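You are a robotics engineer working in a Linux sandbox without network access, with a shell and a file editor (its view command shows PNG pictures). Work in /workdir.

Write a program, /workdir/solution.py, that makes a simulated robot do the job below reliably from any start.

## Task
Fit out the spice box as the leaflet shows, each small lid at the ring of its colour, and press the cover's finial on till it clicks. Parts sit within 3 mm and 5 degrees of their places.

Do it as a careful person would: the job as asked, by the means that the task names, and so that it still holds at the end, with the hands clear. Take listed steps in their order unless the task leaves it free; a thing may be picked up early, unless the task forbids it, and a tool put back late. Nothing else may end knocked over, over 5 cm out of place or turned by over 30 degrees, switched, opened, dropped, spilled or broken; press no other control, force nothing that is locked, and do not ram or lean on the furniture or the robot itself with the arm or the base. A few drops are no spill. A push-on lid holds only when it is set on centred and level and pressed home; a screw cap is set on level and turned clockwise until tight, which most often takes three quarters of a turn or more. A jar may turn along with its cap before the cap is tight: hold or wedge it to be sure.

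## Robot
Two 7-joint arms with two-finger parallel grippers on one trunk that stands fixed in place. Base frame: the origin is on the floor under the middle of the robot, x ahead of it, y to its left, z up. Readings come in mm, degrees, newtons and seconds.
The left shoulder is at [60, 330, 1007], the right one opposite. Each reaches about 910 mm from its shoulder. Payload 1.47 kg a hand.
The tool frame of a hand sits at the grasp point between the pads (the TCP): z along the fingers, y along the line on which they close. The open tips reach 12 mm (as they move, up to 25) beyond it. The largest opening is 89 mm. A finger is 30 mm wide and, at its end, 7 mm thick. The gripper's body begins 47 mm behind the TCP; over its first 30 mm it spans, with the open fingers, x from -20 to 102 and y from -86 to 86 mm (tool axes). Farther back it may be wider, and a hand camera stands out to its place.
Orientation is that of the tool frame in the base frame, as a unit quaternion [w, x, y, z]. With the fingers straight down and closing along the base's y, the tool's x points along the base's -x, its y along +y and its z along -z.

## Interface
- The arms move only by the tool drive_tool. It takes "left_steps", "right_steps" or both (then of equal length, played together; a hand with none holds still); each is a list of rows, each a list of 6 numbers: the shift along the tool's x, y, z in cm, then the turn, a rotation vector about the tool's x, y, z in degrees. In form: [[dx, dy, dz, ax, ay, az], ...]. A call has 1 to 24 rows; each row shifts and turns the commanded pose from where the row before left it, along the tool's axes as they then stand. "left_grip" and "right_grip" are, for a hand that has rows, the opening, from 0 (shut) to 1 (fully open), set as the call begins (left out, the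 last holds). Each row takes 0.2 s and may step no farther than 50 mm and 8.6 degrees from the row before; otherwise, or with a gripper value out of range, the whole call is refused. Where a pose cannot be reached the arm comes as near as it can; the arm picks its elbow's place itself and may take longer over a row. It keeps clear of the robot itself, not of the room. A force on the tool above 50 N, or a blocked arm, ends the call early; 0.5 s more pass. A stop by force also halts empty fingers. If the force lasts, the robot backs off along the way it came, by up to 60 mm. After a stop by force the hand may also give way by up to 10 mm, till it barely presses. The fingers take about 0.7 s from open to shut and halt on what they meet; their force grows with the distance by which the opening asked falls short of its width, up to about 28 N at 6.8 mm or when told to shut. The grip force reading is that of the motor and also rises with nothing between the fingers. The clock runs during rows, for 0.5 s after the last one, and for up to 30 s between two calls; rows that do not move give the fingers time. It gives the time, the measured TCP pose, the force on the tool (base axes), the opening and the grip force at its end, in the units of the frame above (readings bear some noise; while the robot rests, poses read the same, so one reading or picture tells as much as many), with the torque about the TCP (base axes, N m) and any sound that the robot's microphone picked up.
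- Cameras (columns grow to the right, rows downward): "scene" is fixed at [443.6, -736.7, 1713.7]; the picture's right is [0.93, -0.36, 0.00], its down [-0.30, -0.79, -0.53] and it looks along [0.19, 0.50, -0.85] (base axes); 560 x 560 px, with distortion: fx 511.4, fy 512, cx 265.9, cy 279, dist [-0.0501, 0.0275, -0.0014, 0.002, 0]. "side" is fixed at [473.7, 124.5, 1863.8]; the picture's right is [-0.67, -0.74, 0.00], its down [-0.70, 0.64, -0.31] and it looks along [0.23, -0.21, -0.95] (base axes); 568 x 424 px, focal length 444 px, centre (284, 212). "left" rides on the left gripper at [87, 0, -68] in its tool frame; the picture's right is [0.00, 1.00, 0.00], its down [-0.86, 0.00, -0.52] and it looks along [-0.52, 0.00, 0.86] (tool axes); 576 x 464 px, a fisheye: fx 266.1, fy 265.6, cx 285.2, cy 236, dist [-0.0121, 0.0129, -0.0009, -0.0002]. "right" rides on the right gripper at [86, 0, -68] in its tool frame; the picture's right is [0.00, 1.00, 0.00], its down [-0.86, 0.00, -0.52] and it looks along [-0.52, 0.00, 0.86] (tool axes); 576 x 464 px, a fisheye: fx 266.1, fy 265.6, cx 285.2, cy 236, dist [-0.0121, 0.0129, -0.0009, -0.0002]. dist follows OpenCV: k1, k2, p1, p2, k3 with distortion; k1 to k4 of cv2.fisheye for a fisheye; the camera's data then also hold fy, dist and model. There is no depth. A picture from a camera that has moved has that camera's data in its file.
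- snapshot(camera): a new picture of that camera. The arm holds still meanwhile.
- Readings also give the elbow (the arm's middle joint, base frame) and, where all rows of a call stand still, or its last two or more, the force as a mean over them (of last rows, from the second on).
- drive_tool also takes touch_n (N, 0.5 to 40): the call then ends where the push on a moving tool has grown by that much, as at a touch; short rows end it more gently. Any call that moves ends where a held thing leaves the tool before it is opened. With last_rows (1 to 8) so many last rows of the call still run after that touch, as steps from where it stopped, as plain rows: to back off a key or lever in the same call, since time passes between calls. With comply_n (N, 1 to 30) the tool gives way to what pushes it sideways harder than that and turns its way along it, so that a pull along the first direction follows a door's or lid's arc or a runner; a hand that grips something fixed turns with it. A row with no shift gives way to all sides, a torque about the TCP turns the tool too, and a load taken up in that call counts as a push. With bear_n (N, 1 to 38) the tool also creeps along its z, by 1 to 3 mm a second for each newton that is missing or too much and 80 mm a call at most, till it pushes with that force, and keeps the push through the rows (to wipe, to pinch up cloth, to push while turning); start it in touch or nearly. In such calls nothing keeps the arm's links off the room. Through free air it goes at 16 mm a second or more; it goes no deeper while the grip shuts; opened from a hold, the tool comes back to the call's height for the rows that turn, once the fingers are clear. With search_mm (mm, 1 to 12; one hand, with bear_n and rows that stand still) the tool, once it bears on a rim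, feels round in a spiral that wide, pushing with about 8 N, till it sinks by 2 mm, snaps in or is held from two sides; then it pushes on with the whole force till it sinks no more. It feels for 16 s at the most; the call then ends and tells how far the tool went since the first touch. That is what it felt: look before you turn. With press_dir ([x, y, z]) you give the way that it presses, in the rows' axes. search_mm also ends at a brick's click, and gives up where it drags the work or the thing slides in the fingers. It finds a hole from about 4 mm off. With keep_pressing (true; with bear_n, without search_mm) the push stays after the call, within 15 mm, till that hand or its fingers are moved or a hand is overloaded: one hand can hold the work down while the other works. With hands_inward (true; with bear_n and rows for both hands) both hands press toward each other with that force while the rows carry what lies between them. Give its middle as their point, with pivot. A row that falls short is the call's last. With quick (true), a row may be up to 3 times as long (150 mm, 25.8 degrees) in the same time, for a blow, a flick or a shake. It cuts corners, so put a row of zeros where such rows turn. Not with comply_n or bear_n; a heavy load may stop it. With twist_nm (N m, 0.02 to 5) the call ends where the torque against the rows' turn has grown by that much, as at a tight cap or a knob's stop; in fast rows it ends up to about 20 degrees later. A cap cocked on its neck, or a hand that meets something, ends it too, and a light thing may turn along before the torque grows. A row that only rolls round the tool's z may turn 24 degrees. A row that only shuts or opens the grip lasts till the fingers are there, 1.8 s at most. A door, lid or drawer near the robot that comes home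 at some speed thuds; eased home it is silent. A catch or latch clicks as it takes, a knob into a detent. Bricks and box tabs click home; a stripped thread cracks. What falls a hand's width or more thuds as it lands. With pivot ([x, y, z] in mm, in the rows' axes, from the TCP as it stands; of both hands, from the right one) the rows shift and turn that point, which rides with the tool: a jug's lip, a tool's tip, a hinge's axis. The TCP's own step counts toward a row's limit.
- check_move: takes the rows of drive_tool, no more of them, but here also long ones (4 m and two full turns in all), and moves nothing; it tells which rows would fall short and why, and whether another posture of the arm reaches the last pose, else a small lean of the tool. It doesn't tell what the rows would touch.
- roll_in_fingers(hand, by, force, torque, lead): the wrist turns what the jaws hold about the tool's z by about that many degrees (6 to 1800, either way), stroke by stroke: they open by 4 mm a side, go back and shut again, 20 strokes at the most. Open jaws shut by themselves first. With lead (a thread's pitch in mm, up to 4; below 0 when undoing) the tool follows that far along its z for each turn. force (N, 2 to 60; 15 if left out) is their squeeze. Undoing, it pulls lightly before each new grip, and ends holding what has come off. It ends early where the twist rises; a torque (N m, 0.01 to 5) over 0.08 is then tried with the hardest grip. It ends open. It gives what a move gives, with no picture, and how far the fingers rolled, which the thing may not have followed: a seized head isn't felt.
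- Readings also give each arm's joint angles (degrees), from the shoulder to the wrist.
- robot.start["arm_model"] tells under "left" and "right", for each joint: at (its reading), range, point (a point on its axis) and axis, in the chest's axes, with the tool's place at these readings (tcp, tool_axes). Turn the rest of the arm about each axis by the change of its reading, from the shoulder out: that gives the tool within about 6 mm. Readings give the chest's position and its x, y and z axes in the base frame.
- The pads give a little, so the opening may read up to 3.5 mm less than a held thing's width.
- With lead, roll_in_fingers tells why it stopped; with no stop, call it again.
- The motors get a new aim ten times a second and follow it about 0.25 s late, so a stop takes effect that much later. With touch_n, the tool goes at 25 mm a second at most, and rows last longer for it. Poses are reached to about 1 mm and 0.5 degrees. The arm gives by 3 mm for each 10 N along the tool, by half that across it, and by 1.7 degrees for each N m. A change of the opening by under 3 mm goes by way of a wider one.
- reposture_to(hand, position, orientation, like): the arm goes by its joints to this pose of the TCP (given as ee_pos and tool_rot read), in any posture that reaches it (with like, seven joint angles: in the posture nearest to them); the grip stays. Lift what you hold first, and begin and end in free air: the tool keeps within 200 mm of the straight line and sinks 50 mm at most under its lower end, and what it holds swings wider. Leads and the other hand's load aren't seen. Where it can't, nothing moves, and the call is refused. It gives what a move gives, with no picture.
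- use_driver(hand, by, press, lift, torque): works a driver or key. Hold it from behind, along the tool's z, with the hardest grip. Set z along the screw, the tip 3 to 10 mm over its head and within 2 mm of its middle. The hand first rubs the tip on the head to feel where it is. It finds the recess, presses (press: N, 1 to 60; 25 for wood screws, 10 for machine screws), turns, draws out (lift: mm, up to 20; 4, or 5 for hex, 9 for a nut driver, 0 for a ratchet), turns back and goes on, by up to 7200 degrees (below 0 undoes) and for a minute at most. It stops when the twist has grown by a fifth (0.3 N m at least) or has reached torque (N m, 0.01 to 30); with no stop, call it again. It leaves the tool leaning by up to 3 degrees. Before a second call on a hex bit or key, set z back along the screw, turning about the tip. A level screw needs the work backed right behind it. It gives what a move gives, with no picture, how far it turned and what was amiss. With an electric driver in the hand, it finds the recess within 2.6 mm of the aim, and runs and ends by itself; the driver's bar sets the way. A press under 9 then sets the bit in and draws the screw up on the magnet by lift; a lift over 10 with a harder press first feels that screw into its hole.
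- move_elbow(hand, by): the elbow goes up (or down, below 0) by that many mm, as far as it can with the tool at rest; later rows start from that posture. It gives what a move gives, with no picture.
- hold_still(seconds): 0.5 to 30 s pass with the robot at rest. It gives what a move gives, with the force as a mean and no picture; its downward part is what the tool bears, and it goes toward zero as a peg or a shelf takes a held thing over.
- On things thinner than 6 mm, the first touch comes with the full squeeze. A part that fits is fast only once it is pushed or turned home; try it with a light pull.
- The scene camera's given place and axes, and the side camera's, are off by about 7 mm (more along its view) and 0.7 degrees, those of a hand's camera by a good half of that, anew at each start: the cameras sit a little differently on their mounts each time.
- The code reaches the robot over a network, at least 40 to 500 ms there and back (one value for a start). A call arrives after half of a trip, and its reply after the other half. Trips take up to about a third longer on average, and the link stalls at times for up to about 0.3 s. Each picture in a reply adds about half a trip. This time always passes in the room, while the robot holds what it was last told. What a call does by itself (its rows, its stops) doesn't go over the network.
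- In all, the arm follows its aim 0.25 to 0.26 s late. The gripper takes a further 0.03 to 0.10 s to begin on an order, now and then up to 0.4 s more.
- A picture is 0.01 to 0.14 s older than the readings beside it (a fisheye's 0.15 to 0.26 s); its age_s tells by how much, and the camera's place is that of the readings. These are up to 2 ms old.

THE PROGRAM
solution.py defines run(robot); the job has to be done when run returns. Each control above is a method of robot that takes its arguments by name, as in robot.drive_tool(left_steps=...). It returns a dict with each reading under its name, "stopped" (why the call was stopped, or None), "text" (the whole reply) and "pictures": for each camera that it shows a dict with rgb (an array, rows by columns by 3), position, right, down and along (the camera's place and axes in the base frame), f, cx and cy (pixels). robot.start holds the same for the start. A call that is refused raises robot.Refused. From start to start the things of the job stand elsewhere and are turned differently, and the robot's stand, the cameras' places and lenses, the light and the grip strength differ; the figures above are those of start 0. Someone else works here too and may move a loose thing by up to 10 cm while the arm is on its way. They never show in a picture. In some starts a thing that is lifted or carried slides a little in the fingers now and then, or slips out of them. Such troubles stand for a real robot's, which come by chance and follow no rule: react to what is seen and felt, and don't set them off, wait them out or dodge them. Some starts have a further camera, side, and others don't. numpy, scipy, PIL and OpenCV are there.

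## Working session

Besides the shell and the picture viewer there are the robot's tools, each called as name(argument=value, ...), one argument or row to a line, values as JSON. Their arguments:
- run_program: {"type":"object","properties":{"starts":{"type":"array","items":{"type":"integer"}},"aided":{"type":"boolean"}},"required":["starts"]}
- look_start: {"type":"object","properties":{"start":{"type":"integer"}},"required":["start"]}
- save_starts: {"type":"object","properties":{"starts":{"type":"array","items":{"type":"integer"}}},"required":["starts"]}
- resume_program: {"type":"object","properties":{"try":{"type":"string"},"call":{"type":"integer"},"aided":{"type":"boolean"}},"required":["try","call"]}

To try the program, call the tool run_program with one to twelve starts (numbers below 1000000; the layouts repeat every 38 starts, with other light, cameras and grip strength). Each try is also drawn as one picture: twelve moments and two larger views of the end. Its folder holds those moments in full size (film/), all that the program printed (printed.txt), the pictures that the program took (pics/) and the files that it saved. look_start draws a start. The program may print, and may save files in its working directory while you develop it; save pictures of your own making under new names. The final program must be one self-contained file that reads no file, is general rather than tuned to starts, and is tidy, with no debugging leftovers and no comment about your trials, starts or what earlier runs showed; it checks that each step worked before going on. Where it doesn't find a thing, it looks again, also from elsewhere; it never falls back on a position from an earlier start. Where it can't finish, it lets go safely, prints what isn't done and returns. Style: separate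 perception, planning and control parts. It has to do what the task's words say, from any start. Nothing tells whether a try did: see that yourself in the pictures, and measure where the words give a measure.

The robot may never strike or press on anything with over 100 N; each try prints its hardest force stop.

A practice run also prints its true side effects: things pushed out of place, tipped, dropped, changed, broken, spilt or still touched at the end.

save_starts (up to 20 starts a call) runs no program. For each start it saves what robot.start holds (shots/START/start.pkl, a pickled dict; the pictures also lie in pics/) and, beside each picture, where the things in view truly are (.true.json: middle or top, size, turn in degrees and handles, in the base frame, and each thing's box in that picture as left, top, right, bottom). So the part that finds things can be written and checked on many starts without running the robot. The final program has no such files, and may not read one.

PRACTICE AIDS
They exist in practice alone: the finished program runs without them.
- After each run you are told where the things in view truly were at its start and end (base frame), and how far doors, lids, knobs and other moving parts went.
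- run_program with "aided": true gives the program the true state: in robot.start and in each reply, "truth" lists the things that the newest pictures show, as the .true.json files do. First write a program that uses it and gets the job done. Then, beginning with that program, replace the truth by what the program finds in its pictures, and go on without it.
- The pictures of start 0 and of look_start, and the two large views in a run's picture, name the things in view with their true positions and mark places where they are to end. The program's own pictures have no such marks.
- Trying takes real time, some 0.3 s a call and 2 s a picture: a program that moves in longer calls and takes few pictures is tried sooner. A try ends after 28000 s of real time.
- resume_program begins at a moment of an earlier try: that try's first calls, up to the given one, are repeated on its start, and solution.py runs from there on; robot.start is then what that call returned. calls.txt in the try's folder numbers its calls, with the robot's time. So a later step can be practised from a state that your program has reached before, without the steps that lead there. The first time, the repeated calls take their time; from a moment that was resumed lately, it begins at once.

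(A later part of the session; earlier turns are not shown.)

```bash
cd /workdir && sed -n 268,326p src/e_job.py; cat src/d_control.py
```

```text
        if not arm.reaches(above, pace=10, touch_n=6) or arm.lower(pose, 4) > 3.5 or not arm.pinch(kind.width):
            arm.release(kind.opening)
            raise Trouble(f"the fingers missed the {kind.name}")
        self.hold = Hold(part, seen_from(arm.pose, Pose(place, np.eye(3))).place * (1, 0, 1), tilt)
        self.put_back = lambda: self.set_down(arm, self.spot_for(kind, place, (arm,)))

    def pose_for(self, arm, seat, obstacles):
        """The tool's pose with the underside of the held part at the seat."""
        kind, offset, tilt = self.hold.part.kind, self.hold.offset, self.hold.tilt
        axes = best_pinch(arm.shoulder, seat + kind.pinch * UP, tilt, kind.width, kind.width + 6, obstacles).axes
        return Pose(seat - axes @ offset, axes)

    def carry(self, arm, goal):
        """Goes to the pose, with the held part a little above all that is in its way."""
        kind, offset = self.hold.part.kind, self.hold.offset
        ends = [pose.place + pose.axes @ offset for pose in (arm.pose, goal)]
        top = max(height_over(*ends, kind.radius + 25, self.scene.obstacles()), self.scene.bench) + 12
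        arm.travel(goal, top - (goal.axes @ offset)[2])

    def set_down(self, arm, spot):
        part = self.hold.part
        pose = self.pose_for(arm, spot, self.scene.obstacles())
        self.carry(arm, raised(pose, 14))
        arm.lower(raised(pose, -4), 3)
        part.place = self.level(arm.pose.place + arm.pose.axes @ self.hold.offset, 0)
        arm.release(part.kind.opening)
        self.scene.parts.append(part)

    def spot_for(self, kind, near, arms, without=None, room=0, suits=lambda spot: True):
        """A free place on the bench that these arms reach with ease."""
        def usable(spot):
            tilts = (best_tilt(arm.shoulder, kind, [spot + kind.pinch * UP]) for arm in arms)
            on_bench = spot[0] > BENCH_EDGE + 25 + kind.radius + room
            return on_bench and all(tilt in (38, 42) for tilt in tilts) and suits(spot)

        spot = free_spot(self.level(near, 0), kind.radius + room, self.scene.obstacles(without), usable)
        if spot is None:
            raise Trouble(f"there is no room to put the {kind.name} down")
        return spot

    def bring_near(self, part):
        """The left arm sets a part that only it reaches where the right arm reaches it too."""
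        if not best_tilt(self.right.shoulder, part.kind, [part.place + part.kind.pinch * UP]):
            spot = self.spot_for(part.kind, part.place, (self.left, self.right), part)
            self.pick(self.left, part, spot)
            self.set_down(self.left, spot)

    def insert(self, pose, lead, beyond, slack):
        """Lowers the held part into its seat; where it lands on an edge, tries a little aside."""
        arm = self.right
        arm.move(Pose(at_height(pose.place, arm.pose.place[2]), pose.axes), raised(pose, lead + 4), pace=CARRYING)
        for nudge in NUDGES:
            goal = Pose(pose.place + at_height(nudge, 0), pose.axes)
            arm.steady(raised(goal, lead + 4))
            gap = arm.lower(raised(goal, -beyond), 5) - beyond
            trace("gap", gap, arm.pose.place - pose.place)  #dbg
            if gap < slack:
                return gap
        raise Trouble(f"the {self.hold.part.kind.name} does not go home")


# ======================================================================================
# Control
# ======================================================================================

STILL = [0.0] * 6
ELBOW_UP = [0, -10, 0, 135, 0, 10, 0]
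FAST, CARRYING = 45.0, 25.0                            # mm a row


class Trouble(Exception):
    """A step did not work; the message tells what is amiss."""


class Refusal(Trouble):
    """The robot would not make a move."""


class Slipped(Trouble):
    """The part is no longer between the fingers."""

    def __init__(self, place):
        super().__init__("a part has slipped out of the fingers")
        self.place = place


class Arm:
    """One arm with its gripper and its camera. Both arms share the newest readings."""

    def __init__(self, robot, side, readings):
        self.robot, self.side, self.readings = robot, side, readings
        self.shoulder = np.array(readings["chest position"]) + SHOULDERS[side] @ np.array(readings["chest axes"])
        self.mount = Mount(readings["pictures"][side], self.pose)
        self.load = None                               # the width of what the fingers should hold
        self.clicked = False                           # whether something has clicked during its moves

    @property
    def pose(self):
        quaternion = np.roll(self.readings[f"{self.side}_tool_rot"], -1)
        return Pose(np.array(self.readings[f"{self.side}_ee_pos"], float), Rotation.from_quat(quaternion).as_matrix())

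    @property
    def opening(self):
        return self.readings[f"{self.side}_opening"]

    @property
    def pace(self):
        return CARRYING if self.load else FAST

    def _call(self, control, **arguments):
        try:
            reply = control(**arguments)
        except self.robot.Refused as refusal:
            raise Refusal(f"the {self.side} arm refuses a move: {refusal}") from refusal
        self.readings.update(reply)
        self.clicked |= any(sound in str(reply.get("heard")) for sound in ("snap", "click"))
        if self.load and (self.opening < self.load - 5 or "left the tool" in (reply["stopped"] or "")):
            self.load = None
            raise Slipped(self.pose.place)

    def _drive(self, rows, **options):
        """Plays the rows; returns why they were stopped, or None."""
        for first in range(0, len(rows), 24):
            self._call(self.robot.drive_tool, **{f"{self.side}_steps": rows[first:first + 24]}, **options)
            if self.readings["stopped"]:
                return self.readings["stopped"]
        return None

    def reaches(self, *way, pace=FAST, opening=None, rest=1, **options):
        """Goes straight through the poses; tells whether it got to the last."""
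        if opening is not None:
            options[f"{self.side}_grip"] = opening / FULL_OPENING
        stopped = self._drive(rows_along(self.pose, way, pace) + [STILL] * rest, **options)
        return not stopped and np.linalg.norm(self.pose.place - way[-1].place) < 10

    def move(self, *way, **options):
        """Goes straight through the poses, and once more to the last if it ended a little short."""
        if self.reaches(*way, **options):
            return
        nearly = not self.readings["stopped"] and np.linalg.norm(self.pose.place - way[-1].place) < 25
        if not nearly or not self.reaches(way[-1], **options):
            raise Trouble(f"the {self.side} arm can't get to {way[-1].place.round()}")

    def travel(self, goal, height, opening=None):
        """Goes to the pose by way of the height and comes to rest there; unwinds the wrist if need be."""
        arrived = self.reaches(*way_over(self.pose, goal, height), pace=self.pace, opening=opening, rest=2)
        if not arrived or self.is_twisted:
            self.swing_to(goal, height, opening)

    def swing_to(self, goal, height, opening=None):
        """Goes to the pose by way of the height, and takes a fresh posture well above that."""
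        here, there = (Pose(at_height(end.place - 70 * heading(azimuth_of(end.place - self.shoulder)),
                                      max(end.place[2], height + 90)), end.axes) for end in (self.pose, goal))
        self.reaches(Pose(at_height(self.pose.place, max(self.pose.place[2], height)), here.axes), here,
                     pace=self.pace, opening=opening)
        self.turn_over(there)
        self.move(*way_over(self.pose, goal, height), pace=self.pace, rest=2)

    def steady(self, goal):
        """Trims the pose by the readings; the joints' friction leaves it a little off."""
        for _ in range(4):
            miss = goal.place - self.pose.place
            if np.hypot(*miss[:2]) < 0.5 and abs(miss[2]) < 2.0:
                return
            share = 1.0 if np.linalg.norm(miss) > 2.0 else 0.5
            self.move(Pose(self.pose.place + share * miss, goal.axes), pace=10)
        if apart(goal.place, self.pose.place) > 2.5:
            raise Trouble(f"the {self.side} arm falls short of {goal.place.round()}")

    def lower(self, goal, force, pace=5.0):
        """Goes down till the pose or a touch; returns how far above the pose it ended."""
        if self.reaches(goal, pace=pace, touch_n=force) and self.pose.place[2] > goal.place[2] + 2:
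            self.reaches(goal, pace=pace, touch_n=force)
        return self.pose.place[2] - goal.place[2]

    def press(self):
        """Bears straight down, harder by steps, till there is a click."""
        for force in (5, 10, 16):
            if not self.clicked:
                self._drive([STILL] * 6, bear_n=force, press_dir=(self.pose.axes.T @ -UP).tolist())

    def pinch(self, width):
        """Shuts the fingers; tells whether something about that wide is between them."""
        self._drive([STILL], **{f"{self.side}_grip": 0.0})
        self.load = self.opening if abs(self.opening - width) < 4.5 else None
        return self.load is not None

    def release(self, opening):
        self.load = None
        self._drive([STILL], **{f"{self.side}_grip": opening / FULL_OPENING})

    def let_go(self, bench):
        """Lowers what the fingers hold onto whatever is beneath, and opens them."""
        self.lower(Pose(at_height(self.pose.place, bench), self.pose.axes), 3)
        self.release(min(self.opening + 18, FULL_OPENING))

    def turn_over(self, pose):
        """Brings the hand to a pose in free air by way of the joints, with the elbow up, if there is a way."""
        quaternion = np.roll(Rotation.from_matrix(pose.axes).as_quat(), 1)
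        with contextlib.suppress(Refusal):
            self._call(self.robot.reposture_to, hand=self.side, position=pose.place.tolist(),
                       orientation=quaternion.tolist(), like=ELBOW_UP)

    def weigh(self):
        """The weight that the tool bears."""
        self._call(self.robot.hold_still, seconds=2.0)
        return -self.readings[f"{self.side}_mean force"][2]

    @property
    def is_twisted(self):
        """Whether the shoulder or the forearm has rolled so far that the arm loses reach."""
        angles = self.readings[f"{self.side}_joint angles"]
        return abs(angles[0]) > 140 or abs(angles[4]) > 65

    def look(self):
        """A picture of the hand's camera, once the arm has settled."""
        self._call(self.robot.hold_still, seconds=0.9)
        picture = self.robot.snapshot(camera=self.side)["pictures"][self.side]
        return View(picture, self.mount, self.pose.place, self.opening)
```

```bash
cd /workdir && cat src/b_perception.py
```

```text
# ======================================================================================
# Perception
# ======================================================================================

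Circle = namedtuple("Circle", "middle score")
LEAST_MERITS = (0.45, 0.5, 0.6)                       # how well each of CONTENTS has to show


def picture_axes(picture):
    left, _, right = np.linalg.svd(np.column_stack([picture[k] for k in ("right", "down", "along")]))
    return left @ right


class Mount:
    """Where a camera sits on its tool: as given, and the correction (shift, turn) found for it."""

    def __init__(self, picture, tool):
        self.axes = tool.axes.T @ picture_axes(picture)
        self.place = tool.axes.T @ (np.asarray(picture["position"], float) - tool.place)
        self.correction = np.zeros(6)


class View:
    """A picture of a hand's fisheye camera, with its geometry and a mask of the hand itself."""

    def __init__(self, picture, mount, tcp, opening):
        self.image = np.asarray(picture["rgb"], np.float32)
        self.focal = np.array([picture["f"], picture["fy"]])
        self.centre = np.array([picture["cx"], picture["cy"]])
        self.bend = np.asarray(picture["dist"], float)
        self.mount = mount
        self.tool = Pose(tcp, picture_axes(picture) @ mount.axes.T)
        self.correct(mount.correction)
        self.clear = self._clear_of_hand(opening)

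    def correct(self, correction):
        self.place = self.tool.place + self.tool.axes @ (self.mount.place + correction[:3])
        self.axes = self.tool.axes @ self.mount.axes @ turned(correction[3:6])

    def within(self, frame):
        """The same view with all places counted in another frame, whose x-y plane is then the level."""
        view = copy.copy(self)
        view.place, view.axes = seen_from(frame, Pose(self.place, self.axes))
        return view

    def _stretch(self, angle):
        square, k = angle * angle, self.bend
        return 1 + square * (k[0] + square * (k[1] + square * (k[2] + square * k[3])))

    def project(self, points):
        local = (points - self.place) @ self.axes
        aside = np.hypot(local[..., 0], local[..., 1]) + 1e-9
        angle = np.arctan2(aside, local[..., 2])
        return local[..., :2] * (angle * self._stretch(angle) / aside)[..., None] * self.focal + self.centre

    def sample(self, points):
        """The colours at a 2-D array of points, and which of the points the camera can see."""
        pixels = self.project(points).astype(np.float32)
        return (cv2.remap(self.image, pixels, None, cv2.INTER_CUBIC),
                cv2.remap(self.clear, pixels, None, cv2.INTER_NEAREST))

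    def _clear_of_hand(self, opening):
        rows, columns = self.image.shape[:2]
        clear = np.zeros((rows, columns), np.uint8)
        cv2.circle(clear, tuple(int(c) for c in self.centre), columns // 2 - 4, 1, -1)
        for block in hand_blocks(opening):
            grid = np.stack(np.meshgrid(*(np.linspace(*span, 4) for span in block)), -1).reshape(-1, 3)
            pixels = self.project(self.tool.place + grid @ self.tool.axes.T)
            cv2.fillConvexPoly(clear, cv2.convexHull(pixels.round().astype(np.int32)), 0)
        return cv2.erode(clear, np.ones((7, 7), np.uint8), borderValue=0).astype(np.float32)


def level_grid(xs, ys, height):
    return np.stack(np.broadcast_arrays(xs[:, None], ys[None, :], float(height)), -1)


def grid_around(middle, half, step):
    offsets = np.arange(-round(half / step), round(half / step) + 1) * step
    return level_grid(middle[0] + offsets, middle[1] + offsets, middle[2])


def correlate(field, kernel):
    return cv2.filter2D(field.astype(np.float32), -1, kernel.astype(np.float32), borderType=cv2.BORDER_CONSTANT)


def kernel_offsets(radius, step):
    offsets = np.arange(-int(radius / step) - 1, int(radius / step) + 2) * step
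    return np.meshgrid(offsets, offsets, indexing="ij")


def ring_map(view, grid, radii):
    """For each grid point: how well edges run along circles round it (-1..1), and the share seen.

    Only the edges' direction counts, so bright steel that mirrors the bench is found as well."""
    step = grid[1, 0, 0] - grid[0, 0, 0]
    colours, seen = view.sample(grid)
    colours = cv2.GaussianBlur(colours, (0, 0), 0.6 / step)
    along_x, along_y = np.gradient(colours, step, axis=(0, 1))
    xx, yy, xy = (along_x ** 2).sum(-1), (along_y ** 2).sum(-1), (along_x * along_y).sum(-1)
    weight = seen / (xx + yy + 25.0)
    x, y = kernel_offsets(max(radii) + 2, step)
    band = sum(np.exp(-0.5 * ((np.hypot(x, y) - radius) / 0.6) ** 2) for radius in radii)
    band /= band.sum()
    double = 2 * np.arctan2(y, x)
    total = correlate((xx - yy) * weight, band * np.cos(double)) + correlate(2 * xy * weight, band * np.sin(double))
    share = correlate(seen, band)
    return total / np.maximum(share, 0.5), share


def brassiness(colours):
    red, green, blue = np.moveaxis(np.maximum(colours, 0.0), -1, 0)
    return (np.minimum(green, 2 * red - green) - blue) / (red + 15.0)


def brass_map(view, grid, radii):
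    """For each grid point: how much brassier a disc is than its surroundings, and the share seen."""
    step, radius = grid[1, 0, 0] - grid[0, 0, 0], radii[0]
    colours, seen = view.sample(grid)
    brass = np.clip(brassiness(colours), 0.1, 0.6) * seen
    distance = np.hypot(*kernel_offsets(2 * radius, step))
    disc, border = distance < radius, (distance > 1.3 * radius) & (distance < 2 * radius)
    share = correlate(seen, disc / disc.sum())
    inside = correlate(brass, disc / disc.sum()) / np.maximum(share, 0.5)
    outside = correlate(brass, border) / np.maximum(correlate(seen, border), 1.0)
    return inside - outside, share


def refine_circle(view, middle, radii, free_height=False):
    """Centres concentric level circles on the edges of the picture, to a fraction of a pixel."""
    middle, step = np.array(middle, float), 0.1
    spokes = heading(np.linspace(0, 360, int(np.clip(4 * max(radii), 72, 240)), endpoint=False))
    for span, stride in ((1.5, 0.3), (0.6, 0.1)):
        lengths = np.arange(min(radii) - 4.5, max(radii) + 4.5, step)
        colours, seen = view.sample(middle + spokes[:, None] * lengths[None, :, None])
        edge = np.linalg.norm(gaussian_filter1d(colours, 3.0, axis=1, order=1), axis=-1) * seen / step
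        edge /= edge.max(1, keepdims=True) + 10.0
        shifts = np.arange(-span, span + 1e-6, stride)
        trials = np.stack(np.meshgrid(shifts, shifts, shifts if free_height else [0.0]), -1).reshape(-1, 3)
        outward = trials[:, :2] @ spokes[:, :2].T + trials[:, 2:]
        votes = sum(edge[np.arange(len(spokes)), np.rint((radius + outward - lengths[0]) / step).astype(int)]
                    for radius in radii).mean(1)
        weights = np.exp((votes - votes.max()) / (0.01 * votes.max() + 1e-9))
        shift_x, shift_y, growth = weights @ trials / weights.sum()
        middle += (shift_x, shift_y, 0.0)
        middle = view.place + (middle - view.place) * np.mean(radii) / (np.mean(radii) + growth)
    return middle


def find_circle(view, guess, radii, reach, free_height=False):
    """The best level circle of these radii within reach of the guess."""
    step = 0.5 if max(radii) + reach < 60 else 1.0
    grid = grid_around(guess, reach + max(radii) + 4, step)
    score, _ = ring_map(view, grid, radii)
    score[np.linalg.norm(grid - guess, axis=-1) > reach] = -1.0
    best = np.unravel_index(score.argmax(), score.shape)
    return Circle(refine_circle(view, grid[best], radii, free_height), float(score[best]))


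def paint_at(view, middle, inner, outer):
    """The colour of a painted band, from those of its pixels that have the least glare."""
    spokes = heading(np.arange(0, 360, 5.0))
    colours, seen = view.sample(middle + spokes[:, None] * np.linspace(inner, outer, 5)[None, :, None])
    colours = colours[seen > 0]
    if len(colours) < 30:
        return None
    return np.median(colours[colours.min(1) <= np.percentile(colours.min(1), 60)], axis=0)


def paint_traits(colours):
    """A colour's tint, or its lightness as far as it is grey; both depend little on the light."""
    colours = np.maximum(np.asarray(colours, float), 0.0)
    top, least = colours.max(-1, keepdims=True), colours.min(-1, keepdims=True)
    vivid = np.minimum((top - least) / (top + 10.0) / 0.4, 1.0) ** 2
    tint = (colours - least) / (1.12 * top - least + 8.0)
    return np.concatenate([vivid * tint, (1 - vivid) * 0.4 * np.log((top + 10.0) / 115.0)], -1)


def paint_mismatch(colour):
    """How unlike each of COLOURS this colour is."""
    if colour is None:
        return np.ones(len(COLOURS))
    return np.array([np.linalg.norm(paint_traits(colour) - paint_traits(PAINT[name])) for name in COLOURS])


class Liner(namedtuple("Liner", "middle notch score")):
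    """The liner lying level: the middle of its top and the direction of its notch."""

    @property
    def pose(self):
        return Pose(self.middle, turned(self.notch * UP))

    def hole(self, hole):
        return self.middle + hole_offsets(self.notch)[hole]


def hole_mark(kind):
    """The circles that show at a hole with this kind of part on top, and their height over the liner."""
    return (RING, 0.0) if kind is None else (kind.mark, kind.seat + kind.mark_height - LINER_TOP)


def match_holes(view, guess, reach, notches, fitted):
    """The place and turn of the liner at which the most of its holes' circles show."""
    edge, maps = int(LINER_RADIUS) + 5, {}
    for kind in set(fitted):
        radii, height = hole_mark(kind)
        grid = grid_around(guess + height * UP, reach + edge, 1.0)
        maps[kind] = cv2.dilate(ring_map(view, grid, radii)[0], np.ones((3, 3), np.uint8))
    size, best = len(grid) - 2 * edge, Liner(guess, 0.0, -1.0)
    for notch in notches:
        corners = edge + np.rint(hole_offsets(notch)[:, :2]).astype(int)
        total = np.mean([maps[kind][i:i + size, j:j + size] for kind, (i, j) in zip(fitted, corners)], axis=0)
        i, j = np.unravel_index(total.argmax(), total.shape)
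        if total[i, j] > best.score:
            best = Liner(at_height(grid[i + edge, j + edge], guess[2]), notch, float(total[i, j]))
    return best


def find_liner(view, guess, reach):
    """The liner with empty holes: the middle of its top, and the direction of its notch."""
    best = match_holes(view, guess, reach, np.arange(0, 360 / 7, 1.5), [None] * 8)
    paints = [paint_mismatch(paint_at(view, find_circle(view, hole, RING, 4).middle, RING[0] + 1.2, RING[1] - 1.2))
              for hole in best.middle + hole_offsets(best.notch)[:7]]
    first = min(range(7), key=lambda start: sum(paints[(start + k) % 7][k] for k in range(7)))
    return best._replace(notch=wrapped(best.notch + first * 360 / 7))


def circle_at_hole(view, liner, hole, kind, reach=3.0):
    radii, height = hole_mark(kind)
    return find_circle(view, liner.hole(hole) + height * UP, radii, reach)


def follow_liner(view, liner, fitted, reach):
    """The liner in the box, from what stands in its holes; None if too little of that shows."""
    turns = np.arange(-24, 25, 1.5) if reach > 20 else np.arange(-4.5, 5, 1.5)
    rough = match_holes(view, liner.middle, reach, liner.notch + turns, fitted)
    circles = [circle_at_hole(view, rough, hole, kind) for hole, kind in enumerate(fitted)]
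    good = [hole for hole, circle in enumerate(circles) if circle.score > 0.5]
    if len(good) < (4 if reach > 20 else 3):
        return None
    seen = np.array([circles[hole].middle[:2] for hole in good])
    fit = least_squares(lambda x: (x[:2] + hole_offsets(x[2])[good, :2] - seen).ravel(),
                        np.r_[rough.middle[:2], rough.notch], loss="soft_l1", f_scale=0.5).x
    return Liner(at_height(fit, liner.middle[2]), fit[2], rough.score)


def ring_pixels(view, liner, reach):
    """The index and the pixel of the middle of each ring that shows well."""
    rings = [find_circle(view, hole, RING, reach, True) for hole in liner.middle + hole_offsets(liner.notch)]
    good = [k for k, ring in enumerate(rings) if ring.score > 0.5]
    return good, view.project(np.array([rings[k].middle for k in good]).reshape(-1, 3))


def calibrate(views, liners):
    """Finds the camera's correction from several views of the liner at rest.

    Returns it with the liner's pose and the worst view's usual miss in pixels."""
    def misses(unknowns):
        holes = unknowns[6:9] + hole_offsets(unknowns[9])
        for view in views:
            view.correct(unknowns[:6])
        return [view.project(holes[good]) - pixels for view, (good, pixels) in zip(views, sightings)]

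    def residuals(unknowns):
        return np.r_[np.concatenate(misses(unknowns)).ravel(), unknowns[:3] / 20, unknowns[3:6] / 2]

    fit = np.r_[views[0].mount.correction, liners[0].middle, liners[0].notch]
    for reach in (5, 3, 2):
        sightings = [ring_pixels(view, liner, reach) for view, liner in zip(views, liners)]
        fit = least_squares(residuals, fit, loss="soft_l1", f_scale=0.5).x
        worst = max(np.median(np.linalg.norm(miss, axis=1)) if len(miss) > 2 else np.inf for miss in misses(fit))
        liners = [Liner(fit[6:9], fit[9], liners[0].score)] * len(views)
    return fit[:6], liners[0], worst


def liner_pose(view, pose):
    """The liner's full pose (x toward the notch) from a rough one; None if too few of its rings show."""
    for reach in (9, 4):
        local = view.within(pose)
        good, pixels = ring_pixels(local, Liner(np.zeros(3), 0.0, 0.0), reach)
        if len(good) < 4:
            return None
        holes = hole_offsets(0.0)[good]
        fit = least_squares(lambda x: (local.project(x[:3] + holes @ turned(x[3:]).T) - pixels).ravel(),
                            np.zeros(6), loss="soft_l1", f_scale=0.3)
        pose = composed(pose, Pose(fit.x[:3], turned(fit.x[3:])))
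    trace("liner_pose", len(good), np.median(np.abs(fit.fun)), pose.place, lean_of(pose))  #dbg
    return pose if np.median(np.abs(fit.fun)) < 0.8 else None


def rim_line(view, rim):
    """The share of a cup's rim, with its middle at this place, that shows as a bright line."""
    radii = np.array([19.5, 20.3, 21.6, 22.4, 23.7, 24.5])
    colours, seen = view.sample(rim + heading(np.arange(0, 360, 5.0))[:, None] * radii[None, :, None])
    inside, on, outside = colours[seen.all(1)].reshape(-1, 3, 6).mean(2).T + 10.0
    return np.sum(on > 1.05 * np.maximum(inside, outside)) / max(len(on), 36)


def smoothness(view, rim):
    """How much the disc within a cup's rim looks like its smooth underside (0..1), not like its hollow."""
    grid = grid_around(rim, 19, 1.0)
    colours, seen = view.sample(grid)
    inside = (np.linalg.norm(grid - rim, axis=-1) < 18.5) & (seen > 0)
    if inside.sum() < 600:
        return 0.0
    light = np.log(cv2.GaussianBlur(np.abs(colours).mean(-1), (0, 0), 1.0) + 10.0)[inside]
    x, y, _ = (grid - rim)[inside].T
    shading = np.column_stack([np.ones_like(x), x, y, x * x, x * y, y * y])
    roughness = np.std(light - shading @ np.linalg.lstsq(shading, light, rcond=None)[0])
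    return np.interp(roughness, (0.02, 0.045), (1.0, 0.0))


def views_of_hole(views, liner, hole):
    """Those of the views in which the hand doesn't hide the hole."""
    rim = liner.hole(hole) + 20 * UP + CUP.radius * heading(np.arange(0, 360, 10.0))[:, None]
    return [view for view in views if view.sample(rim)[1].mean() >= 0.75]


def hole_merits(view, liner, hole):
    """How well a hole shows each of CONTENTS, the lid being of its ring's colour."""
    middle = liner.hole(hole)
    _, cup, lid = circles = [circle_at_hole(view, liner, hole, kind, 1.5) for kind in CONTENTS]
    mismatch = paint_mismatch(paint_at(view, lid.middle + UP, *LID_PAINT))
    return (np.array([circle.score - 0.1 * max(apart(circle.middle, middle) - 1.0, 0) for circle in circles])
            + (-0.2, 0.3 * (rim_line(view, cup.middle) - 0.4) - 0.4 * smoothness(view, cup.middle),
               mismatch.min() - mismatch[hole] - max(mismatch[hole] - 0.4, 0)))


def hole_content(views, liner, hole):
    """What a hole most likely shows, how much better than need be, and how much better than anything else."""
    merits = [hole_merits(view, liner, hole) for view in views_of_hole(views, liner, hole)]
    merits = np.mean(merits or [np.zeros(len(CONTENTS))], axis=0)
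    second, best = np.argsort(merits)[-2:]
    trace("hole", hole, len(views), merits)  #dbg
    return CONTENTS[best], merits[best] - LEAST_MERITS[best], merits[best] - merits[second]


def lid_rise(views, liner, hole):
    """How far above its seat a lid is, by where the views' lines of sight to it meet."""
    views = views_of_hole(views, liner, hole)
    if len(views) < 2:
        return 0.0
    middles = [circle_at_hole(view, liner, hole, LID).middle for view in views]
    across = [np.eye(3) - np.outer(ray, ray) for ray in unit(np.subtract(middles, [view.place for view in views]))]
    meeting = np.linalg.solve(sum(across), sum(plane @ middle for plane, middle in zip(across, middles)))
    return meeting[2] - middles[0][2]


def lids_askew(views, liner, holes):
    """Those of the holes whose lid stands higher than the rest, with its plug on the cup's rim."""
    rises = [lid_rise(views, liner, hole) for hole in holes]
    trace("rises", holes, np.array(rises))  #dbg
    return [hole for hole, rise in zip(holes, rises) if rise > np.clip(np.median(rises), -1.0, 1.2) + 1.7]


def find_key(view, box):
    """The direction of the brass key inside the box whose rim's middle is given, or None."""
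    depth, across, height = np.meshgrid(np.linspace(0.05, 0.85, 5), np.linspace(-1, 1, 9), (0.5, 0.75, 1.0))
    outward = (KEY_BASE + depth * (KEY_APEX - KEY_BASE)).ravel()
    aside = (across * (1 - depth) * KEY_WIDTH / 2).ravel()
    angles = np.arange(-180, 180, 0.2)
    points = (box + heading(angles)[:, None] * outward[:, None] + heading(angles + 90)[:, None] * aside[:, None]
              + UP * (height.ravel() * KEY_HEIGHT - BOX_HEIGHT)[:, None])
    colours, seen = view.sample(points)
    brass = np.clip(brassiness(colours), 0.0, 0.45).mean(1)
    flank = 50
    contrast = brass - np.maximum(np.roll(brass, flank), np.roll(brass, -flank))
    contrast[maximum_filter(1 - seen.min(1), 2 * flank + 1, mode="wrap") > 0] = 0.0
    best = int(contrast.argmax())
    if contrast[best] < 0.08:
        return None
    near = np.arange(-flank, flank + 1)
    weights = np.maximum(brass[(best + near) % len(angles)] - (brass[best] - 0.6 * contrast[best]), 0.0)
    return float(angles[best] + 0.2 * weights @ near / weights.sum())


def survey_map(views, height, radii, measure):
    """Joins the views' score maps on one level. A circle at another height doesn't add up."""
    xs, ys = (np.arange(*span, 1.0) for span in WORK_AREA)
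    total, weights, count = (np.zeros((len(xs), len(ys)), np.float32) for _ in range(3))
    for view in views:
        near = np.abs(ys - view.place[1]) < 300 + max(radii)
        grid = level_grid(xs, ys[near], height)
        score, share = measure(view, grid, radii)
        seen = share > 0.6
        weight = seen * (300.0 / np.linalg.norm(grid - view.place, axis=-1)) ** 2
        total[:, near] += weight * cv2.dilate(score, np.ones((3, 3), np.uint8))
        weights[:, near] += weight
        count[:, near] += seen
    score = total / (weights + 1e-6) * np.where(count > 1, 1.0, 0.7)
    peaks = np.argwhere((score == maximum_filter(score, 31)) & (score > 0.05))
    return sorted((Circle(np.array([xs[i], ys[j], height]), float(score[i, j])) for i, j in peaks),
                  key=lambda circle: -circle.score)


@dataclass(eq=False)
class Part:
    """A loose part: the middle of its underside and, for a lid, how unlike each colour it is."""
    kind: Kind
    place: np.ndarray
    mismatch: np.ndarray = None


def lid_mismatch(views, place):
    """How unlike each of COLOURS the lid at this place is, by the views that see it best."""
    disc = place + (LID.mark_height + 1) * UP
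    paints = [paint_at(view, disc, *LID_PAINT) for view in sorted(views, key=lambda view: apart(view.place, disc))]
    paints = [paint for paint in paints if paint is not None][:3] or [None]
    return np.mean([paint_mismatch(paint) for paint in paints], axis=0)


def find_parts(views, bench, box):
    """The loose parts that stand upright on the bench, the surest first."""
    parts = []

    def add(kind, circle):
        place = at_height(circle.middle, bench)
        if (apart(place, box) > BOX_RADIUS + kind.radius - 15
                and all(apart(place, part.place) > part.kind.radius + kind.radius - 12 for part in parts)):
            parts.append(Part(kind, place, lid_mismatch(views, place) if kind is LID else None))
            trace("part", kind.name, place[:2], circle.score, "" if kind is not LID else (COLOURS[parts[-1].mismatch.argmin()], np.sort(parts[-1].mismatch)[:2]))  #dbg
            return True
        return False

    def circles(height, radii, measure, least):
        return [circle for circle in survey_map(views, bench + height, radii, measure) if circle.score > least]

    small = [(kind, circle) for kind in (CUP, LID) for circle in circles(kind.mark_height, kind.mark, ring_map, 0.52)]
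    for kind, circle in sorted(small, key=lambda found: -found[1].score):
        add(kind, circle)
    bosses = circles(COVER.mark_height, COVER.mark, brass_map, 0.1)
    for skirt in circles(10, (BOX_RADIUS,), ring_map, 0.25):
        if add(COVER, next((boss for boss in bosses if apart(boss.middle, skirt.middle) < 45), skirt)):
            break
    for circle in circles(FINIAL.mark_height, FINIAL.mark, brass_map, 0.12):
        if add(FINIAL, circle):
            break
    return parts
```

```bash
cd /workdir && ls runs/037_start211 runs/037_start211/* | head -80; cat runs/037_start211/printed.txt; cat build.py off.py chk.py lg.sh tr.sh ev.sh; ls dev
```

```text
runs/037_start211/calls.txt
runs/037_start211/film.png
runs/037_start211/printed.txt
runs/037_start211/solution.py

runs/037_start211:
calls.txt
film
film.png
pics
printed.txt
solution.py

runs/037_start211/film:
00_0s.png
01_20s.png
02_32s.png
03_55s.png
04_73s.png
05_92s.png
06_103s.png
07_122s.png
08_144s.png
09_170s.png
10_192s.png
11_218s.png

runs/037_start211/pics:
000_left.json
000_left.png
000_right.json
000_right.png
000_scene.json
000_scene.png
000_side.json
000_side.png
009_left.json
009_left.png
013_left.json
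013_left.png
017_left.json
017_left.png
020_left.json
020_left.png
024_left.json
024_left.png
028_left.json
028_left.png
031_left.json
031_left.png
035_left.json
035_left.png
038_left.json
038_left.png
042_left.json
042_left.png
046_left.json
046_left.png
050_left.json
050_left.png
053_left.json
053_left.png
057_left.json
057_left.png
061_left.json
061_left.png
067_left.json
067_left.png
070_left.json
070_left.png
074_left.json
074_left.png
077_left.json
077_left.png
081_left.json
081_left.png
085_left.json
085_left.png
091_left.json
091_left.png
Trying again: the liner or the box is out of reach.
Trying again: the liner or the box is out of reach.
Trying again: the liner or the box is out of reach.
Trying again: the liner or the box is out of reach.
Trying again: the liner or the box is out of reach.
Not done: liner, cups, lids, cover, finial; the liner or the box is out of reach.
import sys,glob
s=''.join(open(f).read() for f in sorted(glob.glob('/workdir/src/*.py')))
if 'final' in sys.argv:
    s=''.join(l for l in s.splitlines(True) if not l.rstrip().endswith('#dbg'))
else:
    for f in sys.argv[1:]:
        if f.isdigit() or f[0].isdigit():
            import off,pickle,numpy as np
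            st,pics,_=pickle.load(open(off.rundir(int(f) if f.isdigit() else f)+'/shots.pkl','rb'))
            M={h:off.Mount(pics[h],off.Pose(np.array(st[h+'_ee_pos']),off.q2R(st[h+'_tool_rot']))) for h in('left','right')}
            import re
            log=open(off.rundir(int(f) if f.isdigit() else f)+'/log.txt').read()
            m=re.findall(r'calibrated right .*?array\(\[(.*?)\]\), notch=np.float64\((.*?)\)',log)[-1]
            s+='\nCORR='+repr({h:c.tolist() for h,c in off.corrections(f).items()})+'\nLINER0=([%s],%s)'%m
            s+='\nMOUNTS='+repr({h:(m.place.tolist(),m.axes.tolist()) for h,m in M.items()})+'\n'
        else: s+=open(f).read()
    s+=open('/workdir/dev/wrap.py').read()
compile(s,'solution.py','exec')
open('/workdir/solution.py','w').write(s); print(len(s.splitlines()),'lines')
import pickle,time,sys,glob,os,json
exec(''.join(open(f).read() for f in sorted(glob.glob('/workdir/src/*.py'))))
from mont import mont
np.set_printoptions(suppress=True,precision=2,linewidth=190)
def trace(*a): print('  #',*a)
def q2R(q): return Rotation.from_quat(np.roll(q,-1)).as_matrix()
def save(f,im): cv2.imwrite(f,np.clip(im,0,255).astype(np.uint8)[...,::-1])
def rundir(n): return glob.glob(f'/workdir/runs/{int(n):03d}_*')[0] if isinstance(n,int) else '/workdir/runs/'+n
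def corrections(n):
    import re
    out=[]
    for l in open(rundir(n)+'/log.txt'):
        m=re.search(r'calibrated (\w+ )?\[(.*?)\]',l)
        if m: out.append(((m.group(1) or '').strip(),np.array(m.group(2).split(),float)))
    return {(h or ('left','right')[min(i,1)]):c for i,(h,c) in enumerate(out)}
def load(n,corr=None,only=None):
    d=rundir(n); st,pics,shots=pickle.load(open(d+'/shots.pkl','rb'))
    M={h:Mount(pics[h],Pose(np.array(st[h+'_ee_pos']),q2R(st[h+'_tool_rot']))) for h in('left','right')}
    if os.path.exists(d+'/mounts.pkl'):
        for h,(p,a) in pickle.load(open(d+'/mounts.pkl','rb')).items(): M[h].place,M[h].axes=np.array(p),np.array(a)
    for h,c in (corrections(n) if corr is None else corr).items(): M[h].correction=np.array(c,float)
    V={}; files=sorted((f for f in glob.glob(d+'/pics/*.png') if not os.path.basename(f).startswith('000')),key=lambda f:int(os.path.basename(f).split('_')[0]))
    files=files[len(files)-len(shots):]
    for f,(k,c,p,tcp,o,truth) in zip(files,shots):
        if c in M and (only is None or k in only):
            V[k]=View(dict(p,rgb=cv2.imread(f)[...,::-1]),M[c],np.array(tcp),o); V[k].truth=truth; V[k].cam=c; V[k].opening=o
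    return V
def truth(s):
    t={}
    for f in glob.glob(f'/workdir/shots/{s%38}/pics/*.true.json'):
        for x in json.load(open(f))['things']: t[(x['name'],tuple(x['centre']))]=x
    return list(t.values())
def ortho(v,mid,half,step=0.25): return v.sample(grid_around(np.array(mid,float),half,step))[0][::-1,::-1]
def polar(v,mid,r0,r1,step=0.1,n=1080):
    return v.sample(np.array(mid,float)+heading(np.linspace(-180,180,n,endpoint=False))[None]*np.arange(r0,r1,step)[:,None,None])[0]
import cv2,glob,os,sys,numpy as np
ims=[]
for d in sorted(glob.glob(f'/workdir/runs/{sys.argv[1]}_*')):
    F=sorted(glob.glob(d+'/pics/*_right.png'),key=lambda f:int(os.path.basename(f).split('_')[0]))
    def colourful(f):
        h=cv2.cvtColor(cv2.imread(f)[90:330,160:410],cv2.COLOR_BGR2HSV)
        return ((h[...,0]>100)&(h[...,0]<150)&(h[...,1]>90)&(h[...,2]>40)).sum()>900
    f=next(f for f in F[::-1] if colourful(f))
    a=cv2.imread(f)[70:350,145:425].copy(); cv2.putText(a,d.split('start')[1],(2,20),0,0.7,(255,255,255),2)
    b=cv2.resize(cv2.imread(d+'/film.png')[670:800,725:830],(226,280),interpolation=cv2.INTER_CUBIC)
    ims.append(np.hstack([a,b]))
ims+=[ims[0]*0]*(-len(ims)%3)
cv2.imwrite('/workdir/v/c.png',np.vstack([np.hstack(ims[i:i+3]) for i in range(0,len(ims),3)]))
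#!/bin/bash
# lg.sh dir from to
awk -v a=$2 -v b=$3 '{ if ($1 ~ /^[0-9]+$/) n=$1; if (n>=a && n<=b) print }' runs/$1/log.txt | grep -v ' snap ' | sed 's/  */ /g; s/n\[[^]]*\]\[[^]]*\] //; s/, / /g; s/np.float64//g; s/array//g; s/\(\.[0-9][0-9]\)[0-9]*/\1/g' | cut -c1-${4:-190}
#!/bin/bash
# tr.sh dir pattern
awk '{ if ($1 ~ /^[0-9]+$/) n=$1; else print n, $0 }' runs/$1/log.txt | grep -E "${2:-.}" | sed 's/  */ /g; s/np.float64//g; s/array//g; s/\(\.[0-9][0-9]\)[0-9]*/\1/g; s/Liner(middle=(//; s/Circle(middle=(//; s/[(),]//g; s/ # / /; s/\[ /[/g; s/ \]/]/g' | cut -c1-${3:-200}
#!/bin/bash
# ev.sh dir [width]: the events of a run, in short
./tr.sh $1 'TROUBLE|stand up|strays|finial gap|DROP|Traceback|Error' 400 | sed -E 's/(strays [a-z]+ [-0-9.]+ \[[^]]*\] [-0-9]+ [-0-9]+)( [-0-9.]+)?.*/\1 |\2/; s/\.[0-9]*( |\])/\1/3g; s/TROUBLE [a-z_]+/T/; s/a part has slipped out of the fingers/slip/' | cut -c1-${2:-150}
base.py
cover.py
drop.py
e1.py
e2.py
e3.py
flip.py
wrap.py
x1.py
x10.py
x11.py
x2.py
x3.py
x4.py
x5.py
x6.py
x6a.py
x6b.py
x7.py
x8.py
x9.py
```

View /workdir/runs/037_start211/film.png

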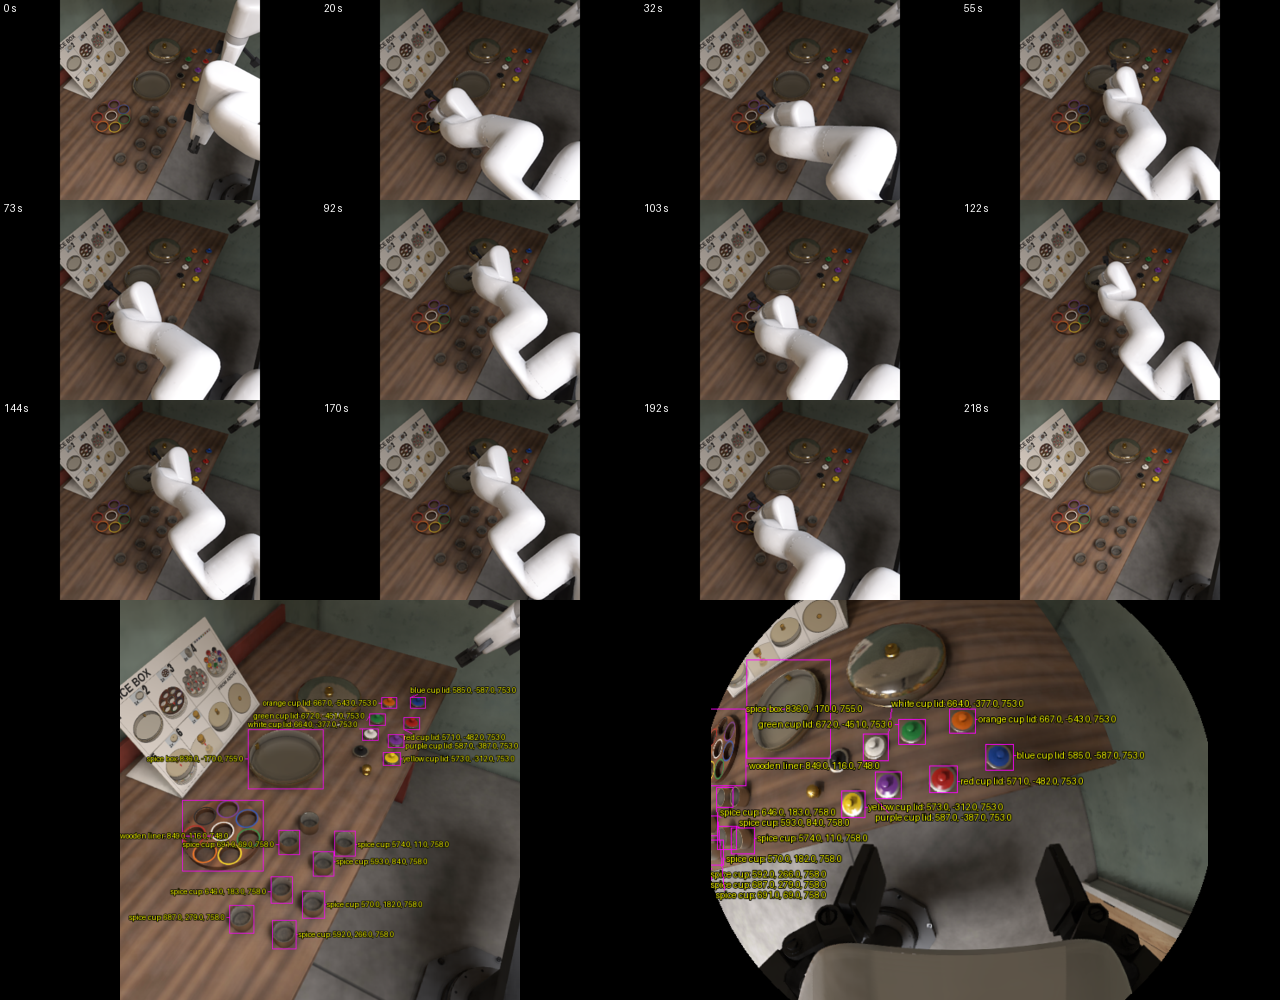

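```bash
cd /workdir && sed -i 's/f=next(f for f in F\[::-1\] if colourful(f))/f=next((f for f in F[::-1] if colourful(f)),F[-1])/' chk.py && python3 chk.py 037 && cat runs/037_start211/calls.txt | head -50 | cut -c1-160
```

```text
1 2.4 s drive_tool
2 6.4 s reposture_to
3 8.9 s drive_tool
4 12.8 s reposture_to
5 16.1 s drive_tool
6 17.6 s hold_still
7 17.7 s snapshot
8 19.8 s drive_tool
9 21.3 s hold_still
10 21.4 s snapshot
11 24.2 s drive_tool
12 25.7 s hold_still
13 25.7 s snapshot
14 28.4 s drive_tool
15 29.9 s hold_still
16 29.9 s snapshot
17 31.9 s drive_tool
18 33.4 s hold_still
19 33.5 s snapshot
20 35.5 s drive_tool
21 37.0 s hold_still
22 37.0 s snapshot
23 39.7 s drive_tool
24 41.1 s hold_still
25 41.2 s snapshot
26 50.0 s drive_tool
27 51.4 s hold_still
28 51.5 s snapshot
29 53.5 s drive_tool
30 54.9 s hold_still
31 55.0 s snapshot
32 57.3 s drive_tool
33 58.8 s hold_still
34 58.9 s snapshot
35 61.1 s drive_tool
36 62.6 s hold_still
37 62.7 s snapshot
38 64.8 s drive_tool
39 66.3 s hold_still
40 66.4 s snapshot
41 68.7 s drive_tool
42 70.2 s hold_still
43 70.3 s snapshot
44 73.2 s drive_tool
45 74.6 s hold_still
46 74.7 s snapshot
47 77.1 s drive_tool
48 78.6 s hold_still
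49 78.7 s snapshot
50 80.4 s drive_tool
```

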